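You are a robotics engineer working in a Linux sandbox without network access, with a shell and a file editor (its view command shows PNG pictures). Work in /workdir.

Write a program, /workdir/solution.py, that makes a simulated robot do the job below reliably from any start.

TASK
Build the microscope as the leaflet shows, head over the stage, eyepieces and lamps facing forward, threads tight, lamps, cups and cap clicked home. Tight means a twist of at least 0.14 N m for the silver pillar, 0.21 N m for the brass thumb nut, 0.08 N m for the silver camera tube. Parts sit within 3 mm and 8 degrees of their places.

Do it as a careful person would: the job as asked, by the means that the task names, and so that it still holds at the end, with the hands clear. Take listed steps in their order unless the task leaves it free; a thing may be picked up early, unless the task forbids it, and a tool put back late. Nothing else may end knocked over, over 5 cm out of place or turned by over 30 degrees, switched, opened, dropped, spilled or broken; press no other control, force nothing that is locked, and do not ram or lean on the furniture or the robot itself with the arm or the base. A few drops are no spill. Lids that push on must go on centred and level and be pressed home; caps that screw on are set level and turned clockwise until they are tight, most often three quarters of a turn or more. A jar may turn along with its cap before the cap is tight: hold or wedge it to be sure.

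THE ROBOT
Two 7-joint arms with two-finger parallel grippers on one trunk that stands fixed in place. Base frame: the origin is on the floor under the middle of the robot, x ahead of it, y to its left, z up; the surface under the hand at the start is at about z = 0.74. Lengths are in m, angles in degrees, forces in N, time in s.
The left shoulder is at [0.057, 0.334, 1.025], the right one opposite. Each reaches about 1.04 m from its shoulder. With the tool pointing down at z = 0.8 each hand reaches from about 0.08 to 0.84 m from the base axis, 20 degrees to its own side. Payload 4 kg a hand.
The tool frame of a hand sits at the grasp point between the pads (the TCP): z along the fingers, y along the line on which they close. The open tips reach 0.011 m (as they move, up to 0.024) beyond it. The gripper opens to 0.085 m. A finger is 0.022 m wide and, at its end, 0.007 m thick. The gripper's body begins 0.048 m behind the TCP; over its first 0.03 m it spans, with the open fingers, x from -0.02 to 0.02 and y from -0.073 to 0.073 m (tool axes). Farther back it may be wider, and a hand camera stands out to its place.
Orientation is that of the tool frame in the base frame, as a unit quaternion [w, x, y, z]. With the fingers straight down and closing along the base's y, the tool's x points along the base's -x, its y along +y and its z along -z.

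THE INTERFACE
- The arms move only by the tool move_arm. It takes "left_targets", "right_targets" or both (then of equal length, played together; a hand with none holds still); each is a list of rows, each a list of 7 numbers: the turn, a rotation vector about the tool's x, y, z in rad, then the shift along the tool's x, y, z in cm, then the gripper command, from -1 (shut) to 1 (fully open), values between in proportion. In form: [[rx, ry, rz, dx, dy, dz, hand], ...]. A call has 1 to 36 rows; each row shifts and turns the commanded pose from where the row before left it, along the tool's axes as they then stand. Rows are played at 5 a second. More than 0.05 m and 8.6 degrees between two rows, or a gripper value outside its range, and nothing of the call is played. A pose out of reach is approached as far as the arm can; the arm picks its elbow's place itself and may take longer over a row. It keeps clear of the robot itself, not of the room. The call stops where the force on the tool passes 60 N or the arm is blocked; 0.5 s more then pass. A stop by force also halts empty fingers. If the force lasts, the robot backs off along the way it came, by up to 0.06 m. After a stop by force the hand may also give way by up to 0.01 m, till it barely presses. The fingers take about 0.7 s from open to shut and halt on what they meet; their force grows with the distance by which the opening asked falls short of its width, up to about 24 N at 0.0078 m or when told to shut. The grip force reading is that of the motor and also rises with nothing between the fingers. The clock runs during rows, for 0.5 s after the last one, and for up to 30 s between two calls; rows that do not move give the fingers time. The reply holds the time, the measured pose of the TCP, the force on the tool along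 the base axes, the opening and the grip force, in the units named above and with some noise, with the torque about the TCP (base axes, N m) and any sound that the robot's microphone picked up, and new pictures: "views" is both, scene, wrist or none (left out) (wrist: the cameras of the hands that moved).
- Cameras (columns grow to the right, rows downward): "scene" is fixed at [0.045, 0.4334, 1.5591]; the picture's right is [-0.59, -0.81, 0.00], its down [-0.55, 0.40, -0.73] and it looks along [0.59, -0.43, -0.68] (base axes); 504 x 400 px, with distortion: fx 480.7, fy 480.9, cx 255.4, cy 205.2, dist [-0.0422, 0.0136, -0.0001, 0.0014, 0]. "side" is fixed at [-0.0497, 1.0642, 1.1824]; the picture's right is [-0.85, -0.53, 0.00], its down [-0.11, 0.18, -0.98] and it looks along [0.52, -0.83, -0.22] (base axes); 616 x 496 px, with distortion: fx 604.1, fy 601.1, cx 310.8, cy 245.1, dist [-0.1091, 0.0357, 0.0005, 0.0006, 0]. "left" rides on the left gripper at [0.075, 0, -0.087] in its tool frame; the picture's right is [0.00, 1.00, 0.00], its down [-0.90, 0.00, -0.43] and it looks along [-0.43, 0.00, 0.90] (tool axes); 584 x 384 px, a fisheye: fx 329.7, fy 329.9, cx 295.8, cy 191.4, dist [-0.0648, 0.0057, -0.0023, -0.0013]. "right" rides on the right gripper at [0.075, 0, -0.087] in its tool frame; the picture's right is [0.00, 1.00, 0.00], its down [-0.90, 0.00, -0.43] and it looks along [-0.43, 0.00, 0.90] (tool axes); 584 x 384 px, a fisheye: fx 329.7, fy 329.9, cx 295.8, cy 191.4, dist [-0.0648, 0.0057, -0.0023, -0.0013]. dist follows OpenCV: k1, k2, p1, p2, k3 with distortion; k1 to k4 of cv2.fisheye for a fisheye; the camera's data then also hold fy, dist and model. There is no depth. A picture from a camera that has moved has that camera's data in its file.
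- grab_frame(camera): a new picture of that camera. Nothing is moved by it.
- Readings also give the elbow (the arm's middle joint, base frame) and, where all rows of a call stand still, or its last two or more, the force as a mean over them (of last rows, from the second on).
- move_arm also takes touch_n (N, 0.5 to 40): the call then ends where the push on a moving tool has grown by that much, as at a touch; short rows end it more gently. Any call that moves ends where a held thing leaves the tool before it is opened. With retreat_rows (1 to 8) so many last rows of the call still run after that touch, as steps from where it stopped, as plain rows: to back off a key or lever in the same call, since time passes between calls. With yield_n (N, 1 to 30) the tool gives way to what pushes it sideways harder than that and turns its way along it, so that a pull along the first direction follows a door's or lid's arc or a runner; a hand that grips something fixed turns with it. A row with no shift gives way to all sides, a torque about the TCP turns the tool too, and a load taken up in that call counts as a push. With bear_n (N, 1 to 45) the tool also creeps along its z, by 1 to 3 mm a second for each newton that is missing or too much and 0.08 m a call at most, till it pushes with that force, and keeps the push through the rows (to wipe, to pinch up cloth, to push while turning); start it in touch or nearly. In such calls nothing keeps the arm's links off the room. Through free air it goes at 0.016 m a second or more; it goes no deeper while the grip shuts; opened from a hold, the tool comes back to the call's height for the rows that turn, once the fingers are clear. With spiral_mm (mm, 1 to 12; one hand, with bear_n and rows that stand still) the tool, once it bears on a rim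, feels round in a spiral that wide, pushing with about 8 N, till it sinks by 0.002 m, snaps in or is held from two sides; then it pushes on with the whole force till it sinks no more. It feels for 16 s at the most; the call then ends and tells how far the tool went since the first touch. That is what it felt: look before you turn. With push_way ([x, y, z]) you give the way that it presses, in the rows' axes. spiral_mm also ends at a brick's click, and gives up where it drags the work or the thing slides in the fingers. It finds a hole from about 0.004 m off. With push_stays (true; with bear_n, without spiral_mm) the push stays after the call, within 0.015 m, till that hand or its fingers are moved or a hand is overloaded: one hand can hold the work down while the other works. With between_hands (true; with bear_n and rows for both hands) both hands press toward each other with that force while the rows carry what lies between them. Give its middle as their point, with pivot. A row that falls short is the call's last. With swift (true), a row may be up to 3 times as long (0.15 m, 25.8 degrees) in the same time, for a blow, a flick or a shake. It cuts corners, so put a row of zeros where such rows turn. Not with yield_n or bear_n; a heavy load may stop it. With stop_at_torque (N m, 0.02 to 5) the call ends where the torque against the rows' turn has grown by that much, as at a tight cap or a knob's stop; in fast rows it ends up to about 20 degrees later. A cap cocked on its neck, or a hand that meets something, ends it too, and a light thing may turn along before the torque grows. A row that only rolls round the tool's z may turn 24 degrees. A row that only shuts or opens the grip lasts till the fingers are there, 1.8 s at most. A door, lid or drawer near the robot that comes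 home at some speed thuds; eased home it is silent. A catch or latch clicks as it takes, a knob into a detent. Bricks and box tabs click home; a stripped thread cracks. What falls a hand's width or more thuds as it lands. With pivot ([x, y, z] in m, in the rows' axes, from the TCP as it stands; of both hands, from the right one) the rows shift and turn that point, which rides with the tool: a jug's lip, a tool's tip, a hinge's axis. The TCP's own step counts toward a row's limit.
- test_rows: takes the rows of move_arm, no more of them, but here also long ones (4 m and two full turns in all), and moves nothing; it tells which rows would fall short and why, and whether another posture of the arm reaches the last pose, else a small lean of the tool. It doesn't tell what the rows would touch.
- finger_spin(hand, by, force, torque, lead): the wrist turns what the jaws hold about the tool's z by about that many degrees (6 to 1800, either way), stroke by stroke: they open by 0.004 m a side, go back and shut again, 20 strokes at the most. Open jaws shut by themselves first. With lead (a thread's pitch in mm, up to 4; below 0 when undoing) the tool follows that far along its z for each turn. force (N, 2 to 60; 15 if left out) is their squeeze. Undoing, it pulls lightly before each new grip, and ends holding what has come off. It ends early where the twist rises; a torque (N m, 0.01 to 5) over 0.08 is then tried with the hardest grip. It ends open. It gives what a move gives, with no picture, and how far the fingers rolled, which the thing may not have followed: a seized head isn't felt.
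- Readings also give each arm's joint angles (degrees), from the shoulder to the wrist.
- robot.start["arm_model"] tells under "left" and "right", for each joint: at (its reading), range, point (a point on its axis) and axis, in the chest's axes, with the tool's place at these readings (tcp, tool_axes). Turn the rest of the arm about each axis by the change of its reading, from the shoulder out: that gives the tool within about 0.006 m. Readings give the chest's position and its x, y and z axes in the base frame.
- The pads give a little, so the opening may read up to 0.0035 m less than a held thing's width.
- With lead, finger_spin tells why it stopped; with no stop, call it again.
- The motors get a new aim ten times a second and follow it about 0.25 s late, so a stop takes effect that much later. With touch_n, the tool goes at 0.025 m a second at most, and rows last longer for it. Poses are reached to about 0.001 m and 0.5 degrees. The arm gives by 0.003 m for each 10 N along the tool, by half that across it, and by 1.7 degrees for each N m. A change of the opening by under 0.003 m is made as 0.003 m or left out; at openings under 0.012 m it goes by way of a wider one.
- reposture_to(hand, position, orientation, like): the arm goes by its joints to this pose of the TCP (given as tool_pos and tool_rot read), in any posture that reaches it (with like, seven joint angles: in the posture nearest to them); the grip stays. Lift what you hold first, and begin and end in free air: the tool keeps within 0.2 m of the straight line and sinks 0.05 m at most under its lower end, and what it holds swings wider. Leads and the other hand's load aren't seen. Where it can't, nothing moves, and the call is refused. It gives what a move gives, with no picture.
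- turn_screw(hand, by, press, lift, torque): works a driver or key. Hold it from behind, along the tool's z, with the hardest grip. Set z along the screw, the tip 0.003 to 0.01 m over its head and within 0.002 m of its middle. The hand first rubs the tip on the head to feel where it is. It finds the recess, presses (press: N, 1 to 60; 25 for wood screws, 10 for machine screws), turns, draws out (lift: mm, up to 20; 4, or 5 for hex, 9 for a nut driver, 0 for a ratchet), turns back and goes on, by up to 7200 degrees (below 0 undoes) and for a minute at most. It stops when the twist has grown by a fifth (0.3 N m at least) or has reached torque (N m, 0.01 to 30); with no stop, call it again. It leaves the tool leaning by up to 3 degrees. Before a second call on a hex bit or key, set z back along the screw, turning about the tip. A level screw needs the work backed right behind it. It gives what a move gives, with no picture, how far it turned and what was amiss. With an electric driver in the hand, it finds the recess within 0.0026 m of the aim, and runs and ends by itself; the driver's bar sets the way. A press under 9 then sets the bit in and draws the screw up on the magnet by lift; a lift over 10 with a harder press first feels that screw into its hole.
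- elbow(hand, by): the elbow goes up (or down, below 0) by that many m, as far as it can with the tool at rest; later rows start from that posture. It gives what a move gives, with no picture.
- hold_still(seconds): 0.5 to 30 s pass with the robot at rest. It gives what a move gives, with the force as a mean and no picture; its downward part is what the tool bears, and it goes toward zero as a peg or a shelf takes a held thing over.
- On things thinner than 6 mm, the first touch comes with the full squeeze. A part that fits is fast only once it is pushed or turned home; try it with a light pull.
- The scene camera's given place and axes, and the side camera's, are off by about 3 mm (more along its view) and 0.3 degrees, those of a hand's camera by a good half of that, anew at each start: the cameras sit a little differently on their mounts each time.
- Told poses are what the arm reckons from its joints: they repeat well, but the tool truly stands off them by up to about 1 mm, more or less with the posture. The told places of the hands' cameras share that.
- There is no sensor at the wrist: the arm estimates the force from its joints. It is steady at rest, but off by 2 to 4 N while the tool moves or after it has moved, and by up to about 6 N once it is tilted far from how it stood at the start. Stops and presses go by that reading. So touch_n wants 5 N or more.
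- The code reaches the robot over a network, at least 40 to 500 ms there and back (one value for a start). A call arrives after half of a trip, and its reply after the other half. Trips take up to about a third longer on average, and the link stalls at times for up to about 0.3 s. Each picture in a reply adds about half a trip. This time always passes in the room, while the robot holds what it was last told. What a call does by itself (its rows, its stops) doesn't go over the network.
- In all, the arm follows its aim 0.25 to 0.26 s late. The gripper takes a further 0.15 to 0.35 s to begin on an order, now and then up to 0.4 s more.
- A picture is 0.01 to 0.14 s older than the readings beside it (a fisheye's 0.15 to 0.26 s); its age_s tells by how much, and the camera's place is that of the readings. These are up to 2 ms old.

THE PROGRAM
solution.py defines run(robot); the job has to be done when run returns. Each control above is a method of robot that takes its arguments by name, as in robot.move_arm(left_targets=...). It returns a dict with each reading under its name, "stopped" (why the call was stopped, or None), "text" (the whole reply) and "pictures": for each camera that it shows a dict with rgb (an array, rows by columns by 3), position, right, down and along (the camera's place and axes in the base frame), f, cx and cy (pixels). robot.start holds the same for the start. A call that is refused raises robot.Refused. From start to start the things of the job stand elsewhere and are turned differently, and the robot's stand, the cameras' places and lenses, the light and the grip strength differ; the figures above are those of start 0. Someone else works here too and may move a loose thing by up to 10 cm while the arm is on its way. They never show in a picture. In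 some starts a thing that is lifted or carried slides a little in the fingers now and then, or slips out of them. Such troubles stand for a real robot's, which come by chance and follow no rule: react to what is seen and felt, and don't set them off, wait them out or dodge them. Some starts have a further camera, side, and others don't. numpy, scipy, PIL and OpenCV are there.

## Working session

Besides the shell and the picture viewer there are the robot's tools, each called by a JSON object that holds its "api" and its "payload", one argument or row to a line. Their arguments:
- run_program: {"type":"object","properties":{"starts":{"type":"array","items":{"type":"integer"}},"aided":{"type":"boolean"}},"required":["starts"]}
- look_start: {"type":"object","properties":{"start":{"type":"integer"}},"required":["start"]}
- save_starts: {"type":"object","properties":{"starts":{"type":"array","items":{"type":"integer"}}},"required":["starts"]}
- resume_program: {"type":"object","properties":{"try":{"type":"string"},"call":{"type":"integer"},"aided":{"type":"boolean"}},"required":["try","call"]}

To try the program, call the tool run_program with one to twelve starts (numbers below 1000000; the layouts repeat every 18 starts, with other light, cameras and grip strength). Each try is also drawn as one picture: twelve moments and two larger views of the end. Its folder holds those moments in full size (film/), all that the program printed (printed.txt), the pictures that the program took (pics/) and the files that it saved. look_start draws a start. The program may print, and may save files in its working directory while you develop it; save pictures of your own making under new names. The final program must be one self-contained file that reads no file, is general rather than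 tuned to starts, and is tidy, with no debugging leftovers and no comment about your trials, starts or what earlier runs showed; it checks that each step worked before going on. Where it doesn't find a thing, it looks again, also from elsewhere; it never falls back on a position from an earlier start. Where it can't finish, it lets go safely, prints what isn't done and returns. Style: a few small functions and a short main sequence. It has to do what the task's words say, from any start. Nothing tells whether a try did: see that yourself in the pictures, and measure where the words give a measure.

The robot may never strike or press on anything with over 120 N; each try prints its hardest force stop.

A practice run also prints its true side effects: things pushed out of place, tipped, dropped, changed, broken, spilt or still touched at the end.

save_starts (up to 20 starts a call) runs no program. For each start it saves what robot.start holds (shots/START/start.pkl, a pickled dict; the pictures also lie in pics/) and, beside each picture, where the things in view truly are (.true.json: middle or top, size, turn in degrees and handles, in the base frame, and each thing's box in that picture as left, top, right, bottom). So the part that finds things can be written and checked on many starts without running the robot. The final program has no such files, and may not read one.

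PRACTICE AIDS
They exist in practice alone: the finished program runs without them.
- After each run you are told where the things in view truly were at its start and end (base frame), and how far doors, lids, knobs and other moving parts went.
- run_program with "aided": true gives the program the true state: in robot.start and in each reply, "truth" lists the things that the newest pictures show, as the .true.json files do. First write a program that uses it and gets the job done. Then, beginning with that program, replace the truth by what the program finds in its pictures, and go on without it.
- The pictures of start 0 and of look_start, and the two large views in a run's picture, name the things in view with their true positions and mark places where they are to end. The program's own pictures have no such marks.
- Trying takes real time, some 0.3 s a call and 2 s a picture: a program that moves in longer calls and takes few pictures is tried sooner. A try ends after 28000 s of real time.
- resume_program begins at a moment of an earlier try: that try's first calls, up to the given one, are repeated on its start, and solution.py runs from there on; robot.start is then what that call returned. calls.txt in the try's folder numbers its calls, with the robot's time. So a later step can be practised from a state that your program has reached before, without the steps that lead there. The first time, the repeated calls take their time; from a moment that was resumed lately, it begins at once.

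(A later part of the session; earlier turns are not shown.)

```bash
cd /workdir; N=45 python3 sm.py 29 132 | cut -c1-170; N=12 python3 sm.py 29 129 130 133 134 135 136 137 138 139 140 | grep -v 'SURVEYED\|aligned\|DONE' | cut -c1-150; N=40 python3 sm.py 29 131 | cut -c1-150
```

```text
== 132
124 : draw near 0.010 from [0.567 -0.134] 2.2 
150 : SURVEYED 
150 : set aside head 
188 : set aside tube 
738 sleeve: way r risk 1.92 legs [2, 11, 17, 3] hand 9/9@0/30 link 30/30@0/30 strain 0.2 
782 sleeve: sight[54] base 0.48 0.00 
885 focus arm: way r risk 1.73 legs [7, 10, 12, 1] hand 12/12@0/30 link 30/30@0/30 strain 0.3 
899 focus arm: ! r heard: thud stopped in row 3 (right hand): the held thing left the tool; the commanded pose is now the mea 
899 focus arm: TROUBLE a part slipped out of the right hand 
913 focus arm: find_again focus arm [0.49 -0.162 0.74] 
1266 focus arm: focus arm [0.478 -0.14 0.869] 21 tilt 0 [0.33 0.11 0.11] 
1311 washer: washer [0.479 -0.14 0.919] -118 tilt 0 [0.66] 
1353 nut: nut [0.479 -0.139 0.929] -58 tilt 0 [0.66] 
1596 nut: nut [0.478 -0.139 0.921] 2 tilt 0 [0.66] 
1602 nut: focus arm [0.478 -0.139 0.869] 17 tilt 0 [0.34 0.11 0.09] 
1626 nut: focus arm [0.478 -0.139 0.869] 2 tilt 0 [0.29 0.08 0.07] 
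1626 nut: aligned focus arm 0 0.0 0 | 0 0.0 0.2 
1668 cap: cap [0.479 -0.139 0.939] -118 tilt 0 [0.69] 
1763 head: TROUBLE the head does not go home x4
2253 head: ! r stopped in row 4 (right hand): the held thing left the tool; the commanded pose is now the measured one 
2253 head: TROUBLE a part slipped out of the right hand 
2266 head: find_again head [0.518 0.18 0.74] 
2304 head: set aside head 
2350 head: to [520. 220. 740.] tilt 0 
2370 head: way r risk 8.36 legs [2, 16, 5, 4] hand 30/11@27/11 link 30/-122@22/7 strain 2.2 
2370 head: TROUBLE the right arm finds no free way 
2384 head: set aside head 
2412 head: to [520. 220. 740.] tilt 0 
2454 head: TROUBLE the fingers did not close on the head as they should 
2468 head: find_again head [0.52 0.221 0.74] 
2563 head: TROUBLE the fingers did not close on the head as they should 
== 129
107 : draw near 0.060 from [0.609 0.005] 175.5 
142 : set aside tube 
634 sleeve: way r risk 1.77 legs [3, 7, 7, 3] hand 12/12@0/30 link 30/23@3/30 strain 0.2 
733 ring: ! r stopped in row 4 (right hand): the held thing left the tool; the commanded pose is now the measured one 
733 ring: TROUBLE a part slipped out of the right hand 
744 ring: find_again ring [0.666 -0.251 0.74] 
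822 ring: ring [0.62 0.006 0.865] -138 tilt 0 [0.59] 
869 focus arm: focus arm [0.62 0.005 0.869] -162 tilt 0 [0.48 0.38 0.16] 
908 washer: washer [0.621 0.005 0.919] -138 tilt 0 [0.5] 
946 nut: nut [0.621 0.005 0.929] -123 tilt 0 [0.66] 
== 130
122 : draw near 0.095 from [0.652 017] -179.6 
122 : set aside cup 
214 : set aside focus arm 
272 : set aside tube 
428 clip: sight[35] clip 0.48 0.17 
498 clip: sight[42] clip 0.52 0.18 
858 sleeve: way r risk 1.77 legs [3, 12, 2, 3] hand 10/10@0/30 link 30/30@0/30 strain 0.2 
1567 tube: sight[98] tube 0.21 0.01 
== 133
135 : draw near 0.030 from [0.635 -0.13] 177.9 
168 : set aside head 
231 : set aside tube 
803 sleeve: way r risk 1.68 legs [3, 11, 9, 3] hand 10/10@0/30 link 30/30@0/30 strain 0.2 
1054 focus arm: TROUBLE the focus arm does not go home 
1268 nut: way r risk 2.05 legs [4, 5] hand 12/12@1/30 link 22/22@0/30 strain 0.2 
1764 tube: sight[93] head 0.44 0.17 
1791 tube: sight[95] tube 0.33 0.16 
1796 tube: sight[96] tube 0.34 0.10 
1796 tube: find_again tube [0.572 -0.128 0.963] 
== 134
116 : set aside tube 
307 pillar: sight[30] pillar 0.45 0.19 
611 sleeve: way r risk 1.80 legs [3, 6, 5, 3] hand 11/11@0/30 link 30/17@3/30 strain 0.3 
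1672 eyepiece: sight[99] head 0.49 0.14 
1774 cup: sight[107] head 0.52 0.12 
1858 cup: head 0.8 -1.0 0 | 0 0.0 0.2 3 
== 135
132 : set aside tube 
1191 cap: sight[73] cap 0.36 0.00 
1191 cap: find_again cap [0.632 079 0.74] 
1287 cap: cap [0.549 045 0.939] -110 tilt 0 [0.72] 
1341 head: head [0.435 037 0.841] 176 tilt 0 [0.45 0.42 0.3] 
1399 tube: sight[92] head 0.38 0.19 
1464 tube: tube [0.445 037 0.963] 131 tilt 0 [0.48] 
1602 tube: tube [0.446 037 0.959] 175 tilt 0 [0.36] 
1645 camera: camera [0.446 036 0.987] -110 tilt 0 [0.67] 
1684 eyepiece: sight[103] head 0.45 0.17 
== 136
113 : draw near 0.040 from [0.611 0.042] -177.4 
113 : set aside cup 
189 : set aside tube 
235 : set aside cup 
697 sleeve: way r risk 1.86 legs [3, 7, 7, 3] hand 10/10@0/30 link 30/30@0/30 strain 0.2 
1261 cap: ! l heard: thud stopped in row 4 (left hand): the held thing left the tool; the commanded pose is now the meas 
1261 cap: TROUBLE a part slipped out of the left hand 
1272 cap: find_again cap [0.496 0.247 0.74] 
1480 cap: set aside cap 
1549 cap: to [560. 220. 748.] tilt 90 
== 137
119 : draw near 0.050 from [0.625 059] 180.0 
143 : set aside tube 
640 sleeve: way r risk 1.79 legs [3, 6, 6, 3] hand 11/11@0/30 link 30/27@3/30 strain 0.2 
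1526 eyepiece: sight[98] head 0.47 0.19 
1576 eyepiece: sight[102] head 0.45 0.13 
1612 cup: sight[104] cup 0.27 0.27 
1620 cup: sight[105] cup 0.25 0.23 
1771 cup: head -0.1 -0.8 0 | 0 0.0 0.1 3 
== 138
119 : draw near 0.005 from [0.592 094] -177.3 
145 : set aside head 
197 : sight[21] head 0.28 0.28 
197 : set aside tube 
668 lamp: way r risk 2.01 legs [2, 2, 15, 3] hand 24/8@21/15 link 30/7@19/19 strain 0.1 
762 sleeve: sight[56] base 0.62 0.00 
1291 head: sight[85] head 0.27 0.34 
1424 tube: sight[95] tube 0.40 0.18 
1693 eyepiece: sight[107] head 0.52 0.10 
== 139
134 : draw near 0.050 from [0.623 0.065] 179.0 
170 : set aside tube 
223 : set aside eyepiece 
308 plate: sight[27] base 0.00 0.00 
308 plate: TROUBLE the base is not where it was 
331 plate: find_again base [0.57 0.066 0.74] 
374 plate: draw near 0.040 from [0.601 0.017] -177.8 
374 plate: set aside tube 
415 plate: to [520. 180. 740.] tilt 0 
457 plate: base [0.556 0.015 0.74] -176 tilt 0 [0.77 0.77 0.76] 
503 plate: plate [0.517 0.013 0.762] -72 tilt 0 [0.59] 
== 140
119 : draw near 0.035 from [0.577 0.1] 177.0 
152 : set aside tube 
699 sleeve: way r risk 1.89 legs [3, 14, 2, 3] hand 10/10@0/30 link 30/15@7/30 strain 0.1 
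752 sleeve: sight[54] base 0.60 0.16 
1231 nut: sight[75] focus arm 0.48 0.09 
1692 eyepiece: sight[105] head 0.50 0.16 
1786 cup: sight[111] cup 0.24 0.25 
1789 cup: sight[112] cup 0.22 0.23 
1818 cup: sight[113] head 0.47 0.12 
== 131
129 : draw near 0.040 from [0.599 0.089] -174.3 
166 : SURVEYED 
166 : set aside tube 
196 : ! l stopped in row 4 (left hand): the held thing left the tool; the commanded pose is now the measured one 
196 : TROUBLE a part slipped out of the left hand 
208 : find_again tube [0.697 0.396 0.74] 
243 : set aside tube 
296 : to [360. 140. 754.] tilt 90 
313 : sight[29] tube 0.14 0.15 
364 plate: plate [0.517 0.082 0.762] -68 tilt 0 [0.47] 
414 clip: clip [0.562 0.108 0.762] -159 tilt 0 [0.66 0.65 0.63] 
448 clip: clip [0.562 0.108 0.762] -172 tilt 0 [0.6 0.6 0.6] 
448 clip: aligned clip 0 0.0 0 | 0 0.0 0.3 
495 clip: clip [0.568 0.068 0.762] -173 tilt 0 [0.57 0.57 0.56] 
541 pillar: pillar [0.631 0.096 0.776] 112 tilt 0 [0.4] 
710 pillar: pillar [0.631 0.096 0.77] -173 tilt 0 [0.56] 
763 lamp: lamp [0.548 0.152 0.762] -174 tilt 0 [0.77 0.76 0.76] 
835 lamp: lamp [0.565 0.021 0.762] -173 tilt 0 [0.66 0.66 0.64] 
835 sleeve: way r risk 2.07 legs [4, 13, 2, 3] hand 9/9@0/30 link 26/6@4/30 strain 0.1 
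916 sleeve: sleeve [0.631 0.097 0.77] 112 tilt 0 [0.59] 
986 ring: TROUBLE the ring does not go home 
1056 ring: ring [0.632 0.097 0.865] -128 tilt 0 [0.69] 
1120 focus arm: TROUBLE the focus arm does not go home 
1164 focus arm: ! l stopped in row 4 (left hand): the held thing left the tool; the commanded pose is now the measured one 
1164 focus arm: TROUBLE a part slipped out of the left hand 
1176 focus arm: find_again focus arm [0.689 0.244 0.74] 
1303 focus arm: focus arm [0.631 0.096 0.869] -152 tilt 0 [0.47 0.18 0.11] 
1349 washer: washer [0.631 0.096 0.919] -143 tilt 0 [0.61] 
1370 nut: TROUBLE the fingers did not close on the nut as they should 
1382 nut: find_again nut [0.615 -0.315 0.74] 
1474 nut: nut [0.631 0.096 0.929] -143 tilt 0 [0.69] 
1721 nut: nut [0.631 0.096 0.921] -173 tilt 0 [0.64] 
1729 nut: focus arm [0.632 0.096 0.869] -157 tilt 0 [0.52 0.35 0.2] 
1761 nut: focus arm [0.631 0.096 0.869] -172 tilt 0 [0.41 0.07 0.06] 
1761 nut: aligned focus arm 0 0.0 0 | 0 0.0 0.1 
1809 cap: cap [0.631 0.097 0.939] -143 tilt 0 [0.65] 
1883 head: head [0.518 0.081 0.841] -171 tilt 0 [0.4 0.4 0.26] 
1913 tube: way r risk 1.80 legs [1, 3, 21, 1] hand 30/16@25/17 link 30/-6@27/-6 strain 0.1 
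1953 tube: way r risk 1.93 legs [2, 8, 8, 2] hand 25/25@0/27 link 20/6@2/30 strain 1.1 
1981 tube: sight[123] head 0.19 0.24 
```

View /workdir/runs/029_start132/film.png

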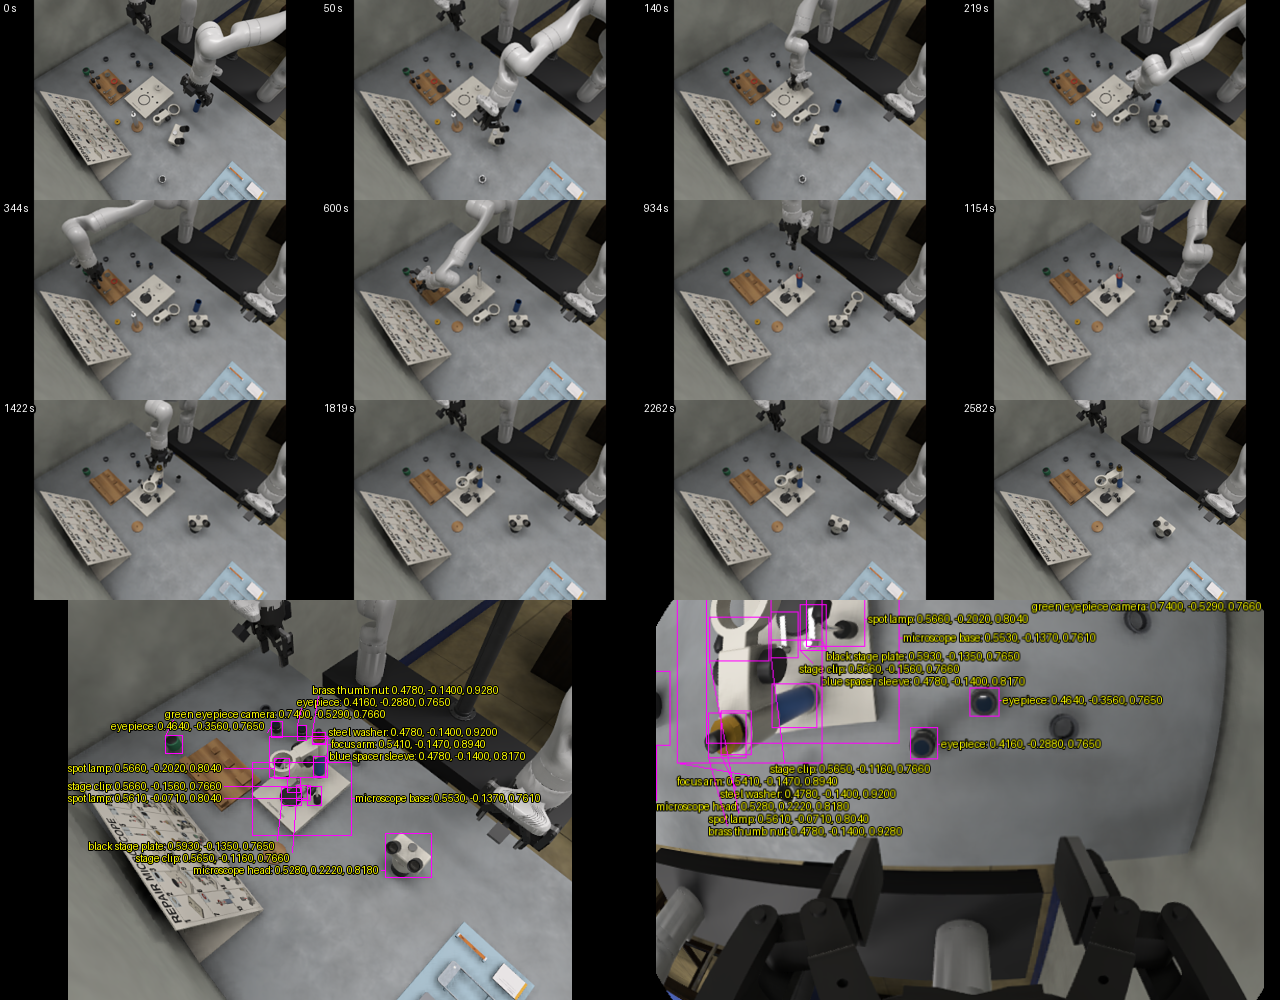

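```bash
cd /workdir && awk '$1>=860 && $1<=1270' runs/029_start132/log.txt | cut -c1-170; awk '$1>=1668 && $1<=1830' runs/029_start132/log.txt | cut -c1-150
```

```text
870    sight[60] focus arm 0.50 0.50 : 0.0 -0.3 0.0 | 0.0 0.0 -0.0
873    sight[61] focus arm 0.48 0.46 : -0.1 0.1 0.0 | 0.0 0.0 -0.0
883    grasp w 69.9 of 70.0 F [-0.7  0.5  3.9]
885    way r risk 1.73 legs [7, 10, 12, 1] hand 12/12@0/30 link 30/30@0/30 strain 0.3
899    ! r heard: thud stopped in row 3 (right hand): the held thing left the tool; the commanded pose is now the measured one
899 TROUBLE a part slipped out of the right hand
913 find_again focus arm [ 0.49  -0.162  0.74 ] (wall 1189 cpu 106)
1064    guess[79] focus arm 0.88 [412. 169. 791.] tilt 178 (0.67 1223/2801 -0.10)
1097    way r risk 1.26 legs [2, 4, 19, 3] hand 30/30@0/30 link 30/20@24/30 strain 0.1
1128    found[82] focus arm 0.49 [412. 169. 740.] tilt 0 (0.40 686/5643 -0.00)
1128    guess[82] focus arm 0.88 [412. 169. 791.] tilt 178 (0.67 1223/2801 -0.10)
1128    way r risk 1.08 legs [26] hand 30/30@0/30 link 30/-11@26/-7 strain 0.1
1172    found[85] focus arm 0.49 [412. 169. 740.] tilt 0 (0.40 690/5673 -0.00)
1172 STEP focus arm (wall 1616 cpu 342)
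1172   plan focus arm left cost 1.7 tilt 15 z [-0.25 -0.05 -0.97] x [-0.95 -0.19  0.26]
1199    sight[86] focus arm 0.36 0.36 : -0.4 0.4 0.0 | 0.0 0.0 0.2
1203    sight[87] focus arm 0.32 0.27 : 0.0 -0.1 0.0 | 0.0 0.0 0.1
1212    grasp w 69.9 of 70.0 F [-0.3 -0.7  0.5]
1230    sight[88] base 0.67 0.76 : -0.4 0.0 0.0 | 0.0 0.0 -0.2
1241    short 46.1 1.1 -0.4 46.1 | 0.3 0.3 0.0
1262    ! l the left tool went since the first touch: [0.0004, -0.0006, 0.0]
1263    short 0.1 1.1 -0.9 0.1 | 0.6 0.3 -0.3
1266    sight[89] focus arm 0.57 0.24 : 0.1 -0.5 0.0 | 0.0 0.0 -0.8
1266    focus arm [ 0.478 -0.14   0.869] 21 tilt 0 [0.33 0.11 0.11]
1266   seated -0.0 0.0 0.0 | 0.0 0.0 19.1
1266 STEP washer (wall 1718 cpu 345)
1266   plan washer right cost 0.9 tilt 0 z [-0.  0. -1.] x [ 0.97 -0.25 -0.  ]
1668    sight[108] cap 0.57 0.64 : 0.1 0.1 0.0 | 0.0 0.0 0.0
1668    cap [ 0.479 -0.139  0.939] -118 tilt 0 [0.69]
1668   seated -0.0 0.0 -0.0 | -0.0 -0.0 -120.0
1668 STEP head (wall 2178 cpu 357)
1668   plan head right cost 2.2 tilt 0 z [ 0. -0. -1.] x [-0.73  0.69 -0.  ]
1668    way r risk 1.22 legs [2, 4, 15, 1] hand 30/6@22/6 link 30/30@0/30 strain 0.3
1686    sight[109] head 0.35 0.37 : 0.3 0.5 0.0 | 0.0 0.0 1.3
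1695    grasp w 56.0 of 56.0 F [-1.2  2.   2.2]
1697    way r risk 1.50 legs [1, 11, 2, 2] hand 23/18@1/20 link 30/30@0/30 strain 0.2
1712    sight[110] focus arm 0.59 0.36 : -0.2 0.1 0.0 | 0.0 0.0 -0.9
1722    short 28.4 0.4 -0.5 28.4 | -0.1 0.1 0.0
1740    ! r the right tool went since the first touch: [-0.0001, -0.0026, -0.0001]
1741    short 28.4 0.3 -3.4 28.4 | 0.2 -0.0 2.2
1758    ! r the right tool went since the first touch: [-0.0001, -0.0018, -0.0001]
1759    short 28.1 -0.1 -6.4 28.1 | -0.1 0.1 4.9
1763 TROUBLE the head does not go home
1764    way r risk 1.24 legs [1, 6, 14, 1] hand 24/14@21/17 link 30/30@0/30 strain 0.2
1790    sight[111] head 0.39 0.39 : -0.3 1.6 -0.0 | -0.0 -0.0 -0.4
1790    way r risk 1.28 legs [1, 18, 3, 2] hand 7/7@0/30 link 30/30@0/30 strain 0.3
1812 STEP head (wall 2383 cpu 387)
1812   plan head right cost 2.3 tilt 0 z [-0.  0. -1.] x [-0.74  0.67  0.  ]
1812    way r risk 1.21 legs [1, 3, 20, 1] hand 30/7@25/7 link 30/30@0/30 strain 0.3
1829    sight[112] head 0.41 0.41 : -0.3 -0.5 0.0 | 0.0 0.0 0.2
```

```bash
cd /workdir && awk '($1>=916 && $1<=1165) || ($1>=1349 && $1<=1440)' runs/029_start131/log.txt | grep -v 'sight\|way ' | cut -c1-150; echo; awk '$1>=1883' runs/029_start131/log.txt | grep -v 'spin\|! r' | cut -c1-130 | head -90
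```

```text
916    sleeve [0.631 0.097 0.77 ] 112 tilt 0 [0.59]
916   seated -0.0 -0.0 0.0 | 0.0 0.0 -75.0
916 STEP ring (wall 1228 cpu 157)
916   plan ring right cost 2.1 tilt 20 z [ 0.01  0.34 -0.94] x [0.02 0.94 0.34]
942    grasp w 40.0 of 40.0 F [ 0.6 -0.6  0.1]
963    short 28.3 0.5 0.0 28.3 | -0.0 -0.1 0.2
971    ! r the right tool went since the first touch: [-0.0004, -0.0002, -0.0004] stopped in row 5 (right hand): it sank and bears again, or is held f
972    short 27.6 -0.2 -0.0 27.6 | 0.3 1.4 0.1
980    ! r the right tool went since the first touch: [-0.0003, -0.0004, -0.0003] stopped in row 5 (right hand): it sank and bears again, or is held f
982    short 27.5 -0.3 -0.1 27.5 | 0.5 3.1 0.2
986 TROUBLE the ring does not go home
1010 STEP ring (wall 1311 cpu 159)
1010   plan ring right cost 2.1 tilt 20 z [ 0.09  0.33 -0.94] x [0.27 0.9  0.34]
1029    grasp w 38.8 of 40.0 F [ 0.5 -1.1  0.5]
1052    short 2.7 0.7 -0.1 2.7 | -0.1 0.2 0.1
1056    ring [0.632 0.097 0.865] -128 tilt 0 [0.69]
1056   seated -0.0 0.0 0.0 | 0.0 0.0 45.0
1056 STEP focus arm (wall 1351 cpu 161)
1056   plan focus arm left cost 0.6 tilt 0 z [-0.  0. -1.] x [ 0.99 -0.12 -0.  ]
1079    grasp w 70.0 of 70.0 F [-0.4  0.9  0.3]
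1099    short 63.5 0.2 0.6 63.5 | -0.0 0.4 0.1
1103    ! l the left tool went since the first touch: [-0.0004, -0.0017, -0.0267] stopped in row 5 (left hand): it sank and bears again, or is held fr
1105    short 37.8 0.8 0.8 37.8 | -0.6 1.6 0.9
1113    ! l the left tool went since the first touch: [0.0, 0.0013, -0.0194] stopped in row 5 (left hand): it sank and bears again, or is held from tw
1115    short 18.0 0.4 0.8 18.0 | -0.3 1.2 -0.0
1120 TROUBLE the focus arm does not go home
1143 STEP focus arm (wall 1432 cpu 163)
1143   plan focus arm left cost 0.6 tilt 0 z [-0.  0. -1.] x [ 0.99 -0.12 -0.  ]
1159    grasp w 70.0 of 70.0 F [-0.5  0.1  1.9]
1164    ! l stopped in row 4 (left hand): the held thing left the tool; the commanded pose is now the measured one
1164 TROUBLE a part slipped out of the left hand
1349    washer [0.631 0.096 0.919] -143 tilt 0 [0.61]
1349   seated -0.0 -0.0 0.0 | 0.0 0.0 30.0
1349 STEP nut (wall 1653 cpu 216)
1349   plan nut right cost 2.0 tilt 15 z [ 0.07  0.25 -0.97] x [0.25 0.93 0.26]
1370    grasp w 0.0 of 31.4 F [-0.4 -0.6  0.4]
1370 TROUBLE the fingers did not close on the nut as they should
1382 find_again nut [ 0.615 -0.315  0.74 ] (wall 1677 cpu 217)
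1400    guess[96] nut 0.97 [ 624. -284.  740.] tilt 0 (0.67 277/642 -0.00)
1425    found[99] nut 1.07 [ 624. -284.  740.] tilt 0 (0.67 746/1321 -0.00)
1425 STEP nut (wall 1733 cpu 232)
1425   plan nut right cost 2.0 tilt 15 z [ 0.07  0.25 -0.97] x [0.25 0.93 0.26]

1883    sight[118] head 0.60 0.36 : 0.0 0.3 -0.0 | 0.0 0.0 1.7
1883    head [0.518 0.081 0.841] -171 tilt 0 [0.4  0.4  0.26]
1883   seated -0.0 0.0 -0.0 | 0.0 0.0 1.4
1883 STEP tube (wall 2269 cpu 245)
1883   plan head left cost 2.6 tilt 75 z [ 0.16 -0.95 -0.26] x [-0.04  0.26 -0.97]
1898    sight[119] head 0.45 0.29 : 0.7 -0.7 0.0 | 0.0 0.0 0.1
1901    sight[120] head 0.42 0.29 : 0.2 -0.9 0.0 | 0.0 0.0 -0.3
1912    grasp w 56.0 of 56.0 F [0.4 1.6 1. ]
1912    steady -0.0 -1.1 0.0 | 0.0 0.0 -2.0
1913   plan tube right cost 2.8 tilt 75 z [ 0.2  -0.17 -0.97] x [-0.74  0.62 -0.26]
1913    way r risk 1.80 legs [1, 3, 21, 1] hand 30/16@25/17 link 30/-6@27/-6 strain 0.1
1933    sight[121] tube 0.30 0.30 : -0.0 -0.9 -1.3 | -0.2 0.0 0.0
1933    way r risk 1.01 legs [2] hand 16/16@0/27 link -1/-1@0/3 strain 0.0
1942    sight[122] tube 0.30 0.27 : 0.0 -0.0 -0.1 | -0.2 -0.0 0.0
1951    grasp w 29.5 of 29.0 F [ 1.6 -0.1  0.7]
1953    way r risk 1.93 legs [2, 8, 8, 2] hand 25/25@0/27 link 20/6@2/30 strain 1.1
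1981    sight[123] head 0.19 0.24 : -0.3 -1.4 0.0 | 0.0 0.0 -0.1
1981 TROUBLE the base is not where it was
1983    way r risk 2.07 legs [1, 15, 16, 2] hand 26/17@2/30 link 30/-6@32/1 strain 0.4
2014    sight[124] tube 0.07 0.07 : 0.0 0.6 0.6 | -0.3 0.0 -0.0
2014 find_again tube [0.362 0.141 0.755] (wall 2592 cpu 280)
2014    way r risk 2.36 legs [3, 33] hand 26/20@35/21 link -12/-31@14/-13 strain 0.1
2047    guess[127] tube 0.65 [354. 133. 754.] tilt 90 (0.44 160/416 -0.05)
2047    way r risk 2.20 legs [24, 2] hand 21/20@2/30 link 30/-29@24/-12 strain 0.1
2076    way r risk 1.37 legs [1, 20, 5, 2] hand 20/20@0/30 link -6/-9@1/30 strain 0.1
2094    found[130] tube 0.67 [354. 132. 754.] tilt 90 (0.40 448/977 -0.05)
2094    way r risk 1.50 legs [1, 16, 2] hand 30/30@0/30 link 28/15@3/30 strain 0.1
2127 find_again base [0.556 0.089 0.74 ] (wall 2856 cpu 318)
2151    guess[133] base 0.73 [557.  87. 740.] tilt 0 (0.51 3358/20089 0.10)
2165    way l risk 1.03 legs [1, 3, 16, 1] hand 30/3@21/3 link 30/30@0/30 strain 0.1
2195    way r risk 1.19 legs [3, 8, 17, 2] hand 26/3@30/3 link -2/-2@0/30 strain 0.3
2215    found[136] base 0.88 [557.  87. 740.] tilt 0 (0.47 15249/34805 0.10)
2215 STEP tube (wall 2965 cpu 348)
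2215   plan head left cost 2.5 tilt 75 z [ 0.13 -0.96 -0.26] x [-0.03  0.26 -0.97]
2245    sight[137] head 0.39 0.29 : 1.0 -0.9 0.0 | 0.0 0.0 0.1
2248    sight[138] head 0.36 0.35 : 0.3 -1.9 0.0 | 0.0 0.0 -0.5
2259    grasp w 56.0 of 56.0 F [ 0.2  1.6 -0.1]
2259    steady 0.0 0.0 -0.0 | 0.0 0.0 -0.0
2260   plan tube right cost 2.9 tilt 75 z [ 0.2  -0.17 -0.97] x [-0.74  0.62 -0.26]
2260    way r risk 1.99 legs [1, 3, 21, 1] hand 30/8@25/9 link 30/-15@27/-15 strain 0.1
2282    sight[139] tube 0.31 0.30 : -0.0 -0.3 -1.3 | 0.0 -0.0 -0.0
2282    way r risk 1.02 legs [2] hand 9/9@0/20 link -3/-3@0/-0 strain 0.0
2292    sight[140] tube 0.29 0.25 : -0.0 -0.1 -0.5 | -0.0 -0.0 0.0
2302    grasp w 30.0 of 29.0 F [ 1.3 -0.5  0.3]
2304    way r risk 2.03 legs [2, 8, 8, 2] hand 25/25@0/27 link 18/4@2/30 strain 0.9
2331    sight[141] head 0.18 0.24 : -0.6 0.0 0.0 | 0.0 0.0 -0.0
2331 TROUBLE the base is not where it was
2333    way r risk 2.24 legs [1, 15, 16, 2] hand 26/17@2/30 link 30/-11@32/-3 strain 0.5
2364    sight[142] tube 0.18 0.22 : -0.0 -4.9 0.5 | -2.4 0.0 0.0
2364    way r risk 2.65 legs [1, 19, 2] hand 20/16@1/30 link 7/-8@5/30 strain 0.1
2392 find_again base [0.556 0.089 0.74 ] (wall 3322 cpu 393)
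2414    guess[145] base 0.72 [557.  87. 740.] tilt 0 (0.51 3328/20128 0.10)
2428    way l risk 1.03 legs [1, 3, 16, 1] hand 30/3@21/3 link 30/30@0/30 strain 0.1
2457    way r risk 1.20 legs [2, 6, 16, 2] hand 26/3@26/3 link 1/1@0/30 strain 0.3
2474    found[148] base 0.89 [557.  87. 740.] tilt 0 (0.48 15242/34635 0.10)
2474 STEP tube (wall 3403 cpu 422)
2474   plan head left cost 2.5 tilt 75 z [ 0.13 -0.96 -0.26] x [-0.03  0.26 -0.97]
2504    sight[149] head 0.40 0.30 : 1.2 -1.0 0.0 | 0.0 0.0 0.0
2508    sight[150] head 0.39 0.40 : -0.0 -1.9 0.0 | 0.0 0.0 -0.7
2518    grasp w 56.0 of 56.0 F [-0.2  2.7  1.4]
2518    steady 0.0 0.0 -0.0 | 0.0 0.0 -0.0
2520   plan tube right cost 2.8 tilt 75 z [ 0.2  -0.16 -0.97] x [-0.77  0.59 -0.26]
2520    way r risk 2.06 legs [1, 3, 21, 1] hand 30/9@25/10 link 30/-16@27/-16 strain 0.1
2540    sight[151] tube 0.30 0.30 : -0.0 -1.0 -0.5 | 2.5 -0.0 -0.0
2540    way r risk 1.00 legs [2] hand 10/10@0/25 link -2/-2@0/3 strain 0.0
2549    sight[152] tube 0.29 0.25 : -0.0 -0.0 0.1 | -0.0 0.0 0.0
2558    grasp w 29.5 of 29.0 F [ 1.7 -1.7  1.3]
2560    way r risk 1.87 legs [2, 8, 8, 2] hand 25/25@0/27 link 22/8@2/30 strain 0.7
2586    sight[153] head 0.16 0.24 : -0.9 0.2 0.0 | 0.0 0.0 0.0
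2586 TROUBLE the base is not where it was
2589    way r risk 2.17 legs [1, 15, 16, 2] hand 27/18@2/30 link 30/-8@32/-0 strain 0.4
2618    sight[154] tube 0.12 0.14 : -0.0 2.7 -0.8 | -2.7 0.0 0.0
2618    way r risk 2.42 legs [20] hand 26/26@0/30 link -26/-28@5/30 strain 0.1
2644 find_again base [0.556 0.089 0.74 ] (wall 3697 cpu 466)
2671    guess[157] base 0.75 [557.  87. 740.] tilt 0 (0.53 3427/19948 0.10)
2683    way l risk 1.03 legs [1, 3, 16, 1] hand 30/3@21/3 link 30/30@0/30 strain 0.1
2716    way r risk 1.19 legs [5, 11, 9, 2] hand 26/3@27/3 link 6/6@0/30 strain 0.3
2736    found[160] base 0.88 [557.  87. 740.] tilt 0 (0.47 15486/34858 0.10)
2736 STEP tube (wall 3784 cpu 498)
2736   plan head left cost 2.5 tilt 75 z [ 0.13 -0.96 -0.26] x [-0.03  0.26 -0.97]
2736    way r risk 1.01 legs [2, 12, 6, 2] hand 3/3@0/30 link 30/30@0/30 strain 0.1
2767    sight[161] head 0.45 0.44 : 1.2 -1.1 0.0 | 0.0 0.0 -0.0
2770    sight[162] head 0.44 0.43 : -0.1 -1.4 -0.0 | 0.0 0.0 -0.7
2780    grasp w 56.0 of 56.0 F [-0.4  2.9 -0.3]
2780    steady 0.0 -0.0 0.0 | 0.0 0.0 0.0
2782   plan tube right cost 2.8 tilt 75 z [ 0.2  -0.15 -0.97] x [-0.77  0.59 -0.25]
2782    way r risk 1.65 legs [1, 3, 21, 1] hand 30/11@25/12 link 30/-6@27/-6 strain 0.1
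2799    sight[163] tube 0.24 0.24 : 0.0 3.3 1.4 | 1.3 -0.0 -0.0
2799    way r risk 1.06 legs [2] hand 11/11@0/20 link -1/-1@0/1 strain 0.0
2806    sight[164] tube 0.28 0.26 : 0.0 1.6 0.4 | 2.2 -0.0 -0.0
```

```bash
cd /workdir && awk '($1>=990 && $1<=1130)' runs/029_start133/log.txt | grep -v 'sight\|way ' | cut -c1-150; awk '($1>=1760 && $1<=2536)' runs/029_start133/log.txt | grep -v 'way \|! r' | cut -c1-120 | head -32;  cat t43.py
```

```text
990    grasp w 69.9 of 70.0 F [-1.4  1.   2.5]
1024    short 46.5 -1.3 0.1 46.5 | -0.0 1.0 -0.3
1028    ! r the right tool went since the first touch: [-0.001, 0.0, -0.0155] stopped in row 5 (right hand): it sank and bears again, or is held from 
1030    short 30.5 -0.3 0.2 30.5 | -0.1 1.0 -0.8
1047    ! r the right tool went since the first touch: [-0.0007, 0.0011, -0.0028] stopped in row 5 (right hand): it sank and bears again, or is held f
1049    short 29.0 -0.7 0.1 29.0 | -0.1 2.7 -2.0
1054 TROUBLE the focus arm does not go home
1100 STEP focus arm (wall 1326 cpu 127)
1100   plan focus arm right cost 0.8 tilt 15 z [ 0.26  0.   -0.97] x [0.97 0.   0.26]
1121    grasp w 69.9 of 70.0 F [-1.4 -0.2  0.9]
1764    sight[93] head 0.44 0.17 : 1.5 -2.4 0.0 | 0.0 0.0 0.1
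1772    short 3.7 -0.1 -0.8 3.7 | -0.0 0.1 0.0
1776    short 3.6 -1.4 -0.0 3.6 | -0.0 0.1 0.0
1781    short -0.2 1.1 0.5 -0.2 | 0.1 0.2 0.0
1785    sight[94] tube 0.41 0.23 : 0.5 -0.0 0.0 | 0.0 0.0 0.3
1785    tube [ 0.572 -0.129  0.963] -107 tilt 0 [0.3]
1785   seated 0.0 0.0 3.8 | 0.0 0.0 75.0
1785   plan tube right cost 0.3 tilt 0 z [-0.  0. -1.] x [ 1.   -0.04 -0.  ]
1791    sight[95] tube 0.33 0.16 : -0.4 -0.5 0.0 | 0.0 0.0 -0.4
1796    sight[96] tube 0.34 0.10 : 0.2 -0.2 0.0 | 0.0 0.0 -0.3
1796 find_again tube [ 0.572 -0.128  0.963] (wall 2137 cpu 182)
1832    guess[99] tube 0.52 [ 572. -130.  963.] tilt 0 (0.37 37/534 0.10)
1871    found[102] tube 0.78 [ 573. -130.  963.] tilt 0 (0.36 540/1164 0.10)
1871   plan tube right cost 0.3 tilt 0 z [-0.  0. -1.] x [ 1.   -0.05 -0.  ]
1884    sight[103] tube 0.32 0.19 : -0.3 -0.0 -0.0 | 0.0 0.0 -0.1
1888    sight[104] tube 0.32 0.12 : 0.0 -0.1 0.0 | 0.0 0.0 -0.0
1961    spin 720.0  z 1008.1
2002    spin 343.0 the twist at the wrist rose to z 1007.3
2015    spin 0.0 the twist at the wrist rose to z 1007.5
2018    sight[105] tube 0.37 0.15 : 0.1 -0.1 0.0 | 0.0 0.0 0.1
2018    tube [ 0.572 -0.128  0.959] 177 tilt 0 [0.23]
2018 STEP camera (wall 2675 cpu 206)
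2018   plan camera right cost 0.6 tilt 15 z [-0.07 -0.25 -0.97] x [-0.25 -0.93  0.26]
2033    sight[106] camera 0.70 0.70 : 0.2 0.5 0.0 | 0.0 0.0 -0.0
2037    sight[107] camera 0.59 0.49 : 0.1 0.1 0.0 | 0.0 0.0 0.0
2049    grasp w 43.5 of 43.6 F [-1.8  1.2  0.5]
2064    sight[108] head 0.42 0.17 : 0.3 -0.4 0.0 | 0.0 0.0 -0.0
2075    short 14.9 0.8 1.2 14.9 | 0.5 0.3 0.0
2080    short -0.8 1.1 0.8 -0.8 | 0.4 0.4 0.0
2084    sight[109] camera 0.45 0.50 : 0.8 0.6 0.0 | 0.0 0.0 0.6
2084    camera [ 0.572 -0.129  0.987] -122 tilt 0 [0.59]
2084   seated -0.0 0.0 0.0 | 0.0 0.0 60.0
# t43.py SRC:seed... fell parts near their place, run the kinematic rescue only
from fake import *
def trial(src,seed,kinds):
    r=np.random.default_rng(seed); real_set=set_aside; log=[]
    def before(b,seat):
        p=seat.part
        if getattr(p,'felled',0) or p.kind not in kinds: return
        p.felled=1; R=[T for T in resting_poses(p.kind) if T[2,2]<0.9]; pts=part_patches(p.kind)
        for k in range(300):
            T=pose(*(p.T[:2,3]+r.normal(0,.03+k*.001,2)),TABLE,r.uniform(0,360))@R[r.integers(len(R))]
            room=clearance(b.scene([p])[1:],apply(T,pts),enough=.1).min()
            if T[0,3]<0.8 and room>0.01: break
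        p.put(T,None); log.append(f'\n  {p.kind} {p.tilt():.0f} at {(T[:2,3]/MM).round()} az {np.degrees(np.arctan2(T[1,2],T[0,2])):.0f} room {room/MM:.0f}')
    def sa(bench,part,*a,**k):
        real_set(bench,part,*a,**k); log.append(f'>{part.tilt():.0f}') if getattr(part,'felled',0) else 0
    def step(bench,seats,seat):
        if seat.part.kind in kinds:
            t0=time.process_time()
            try: insist(bench,G['build_in'],seats,seat); log.append(f'ok {time.process_time()-t0:.0f}s'); return True
            except Trouble as e: log.append(f'LOST {e}'); empty_hands(bench)
        seat.part.put(seat.pose(),seat.bearer); seat.part.built_in=True; return True
    G.update(set_aside=sa,dbg_step=step,ATTEMPTS=3,inspect=lambda *a:None)
    import io
    with contextlib.redirect_stdout(io.StringIO()) as o: dry(src,before)
    G['set_aside']=real_set; print('==',src,*log,flush=True)
    if 'Traceback' in o.getvalue(): print(o.getvalue()[-600:])
for a in sys.argv[1:]:
    src,seed,kinds=a.split('/'); trial(src,int(seed),kinds.replace('_',' ').split(',') if kinds else list(STRETCHES)+['focus arm'])
```

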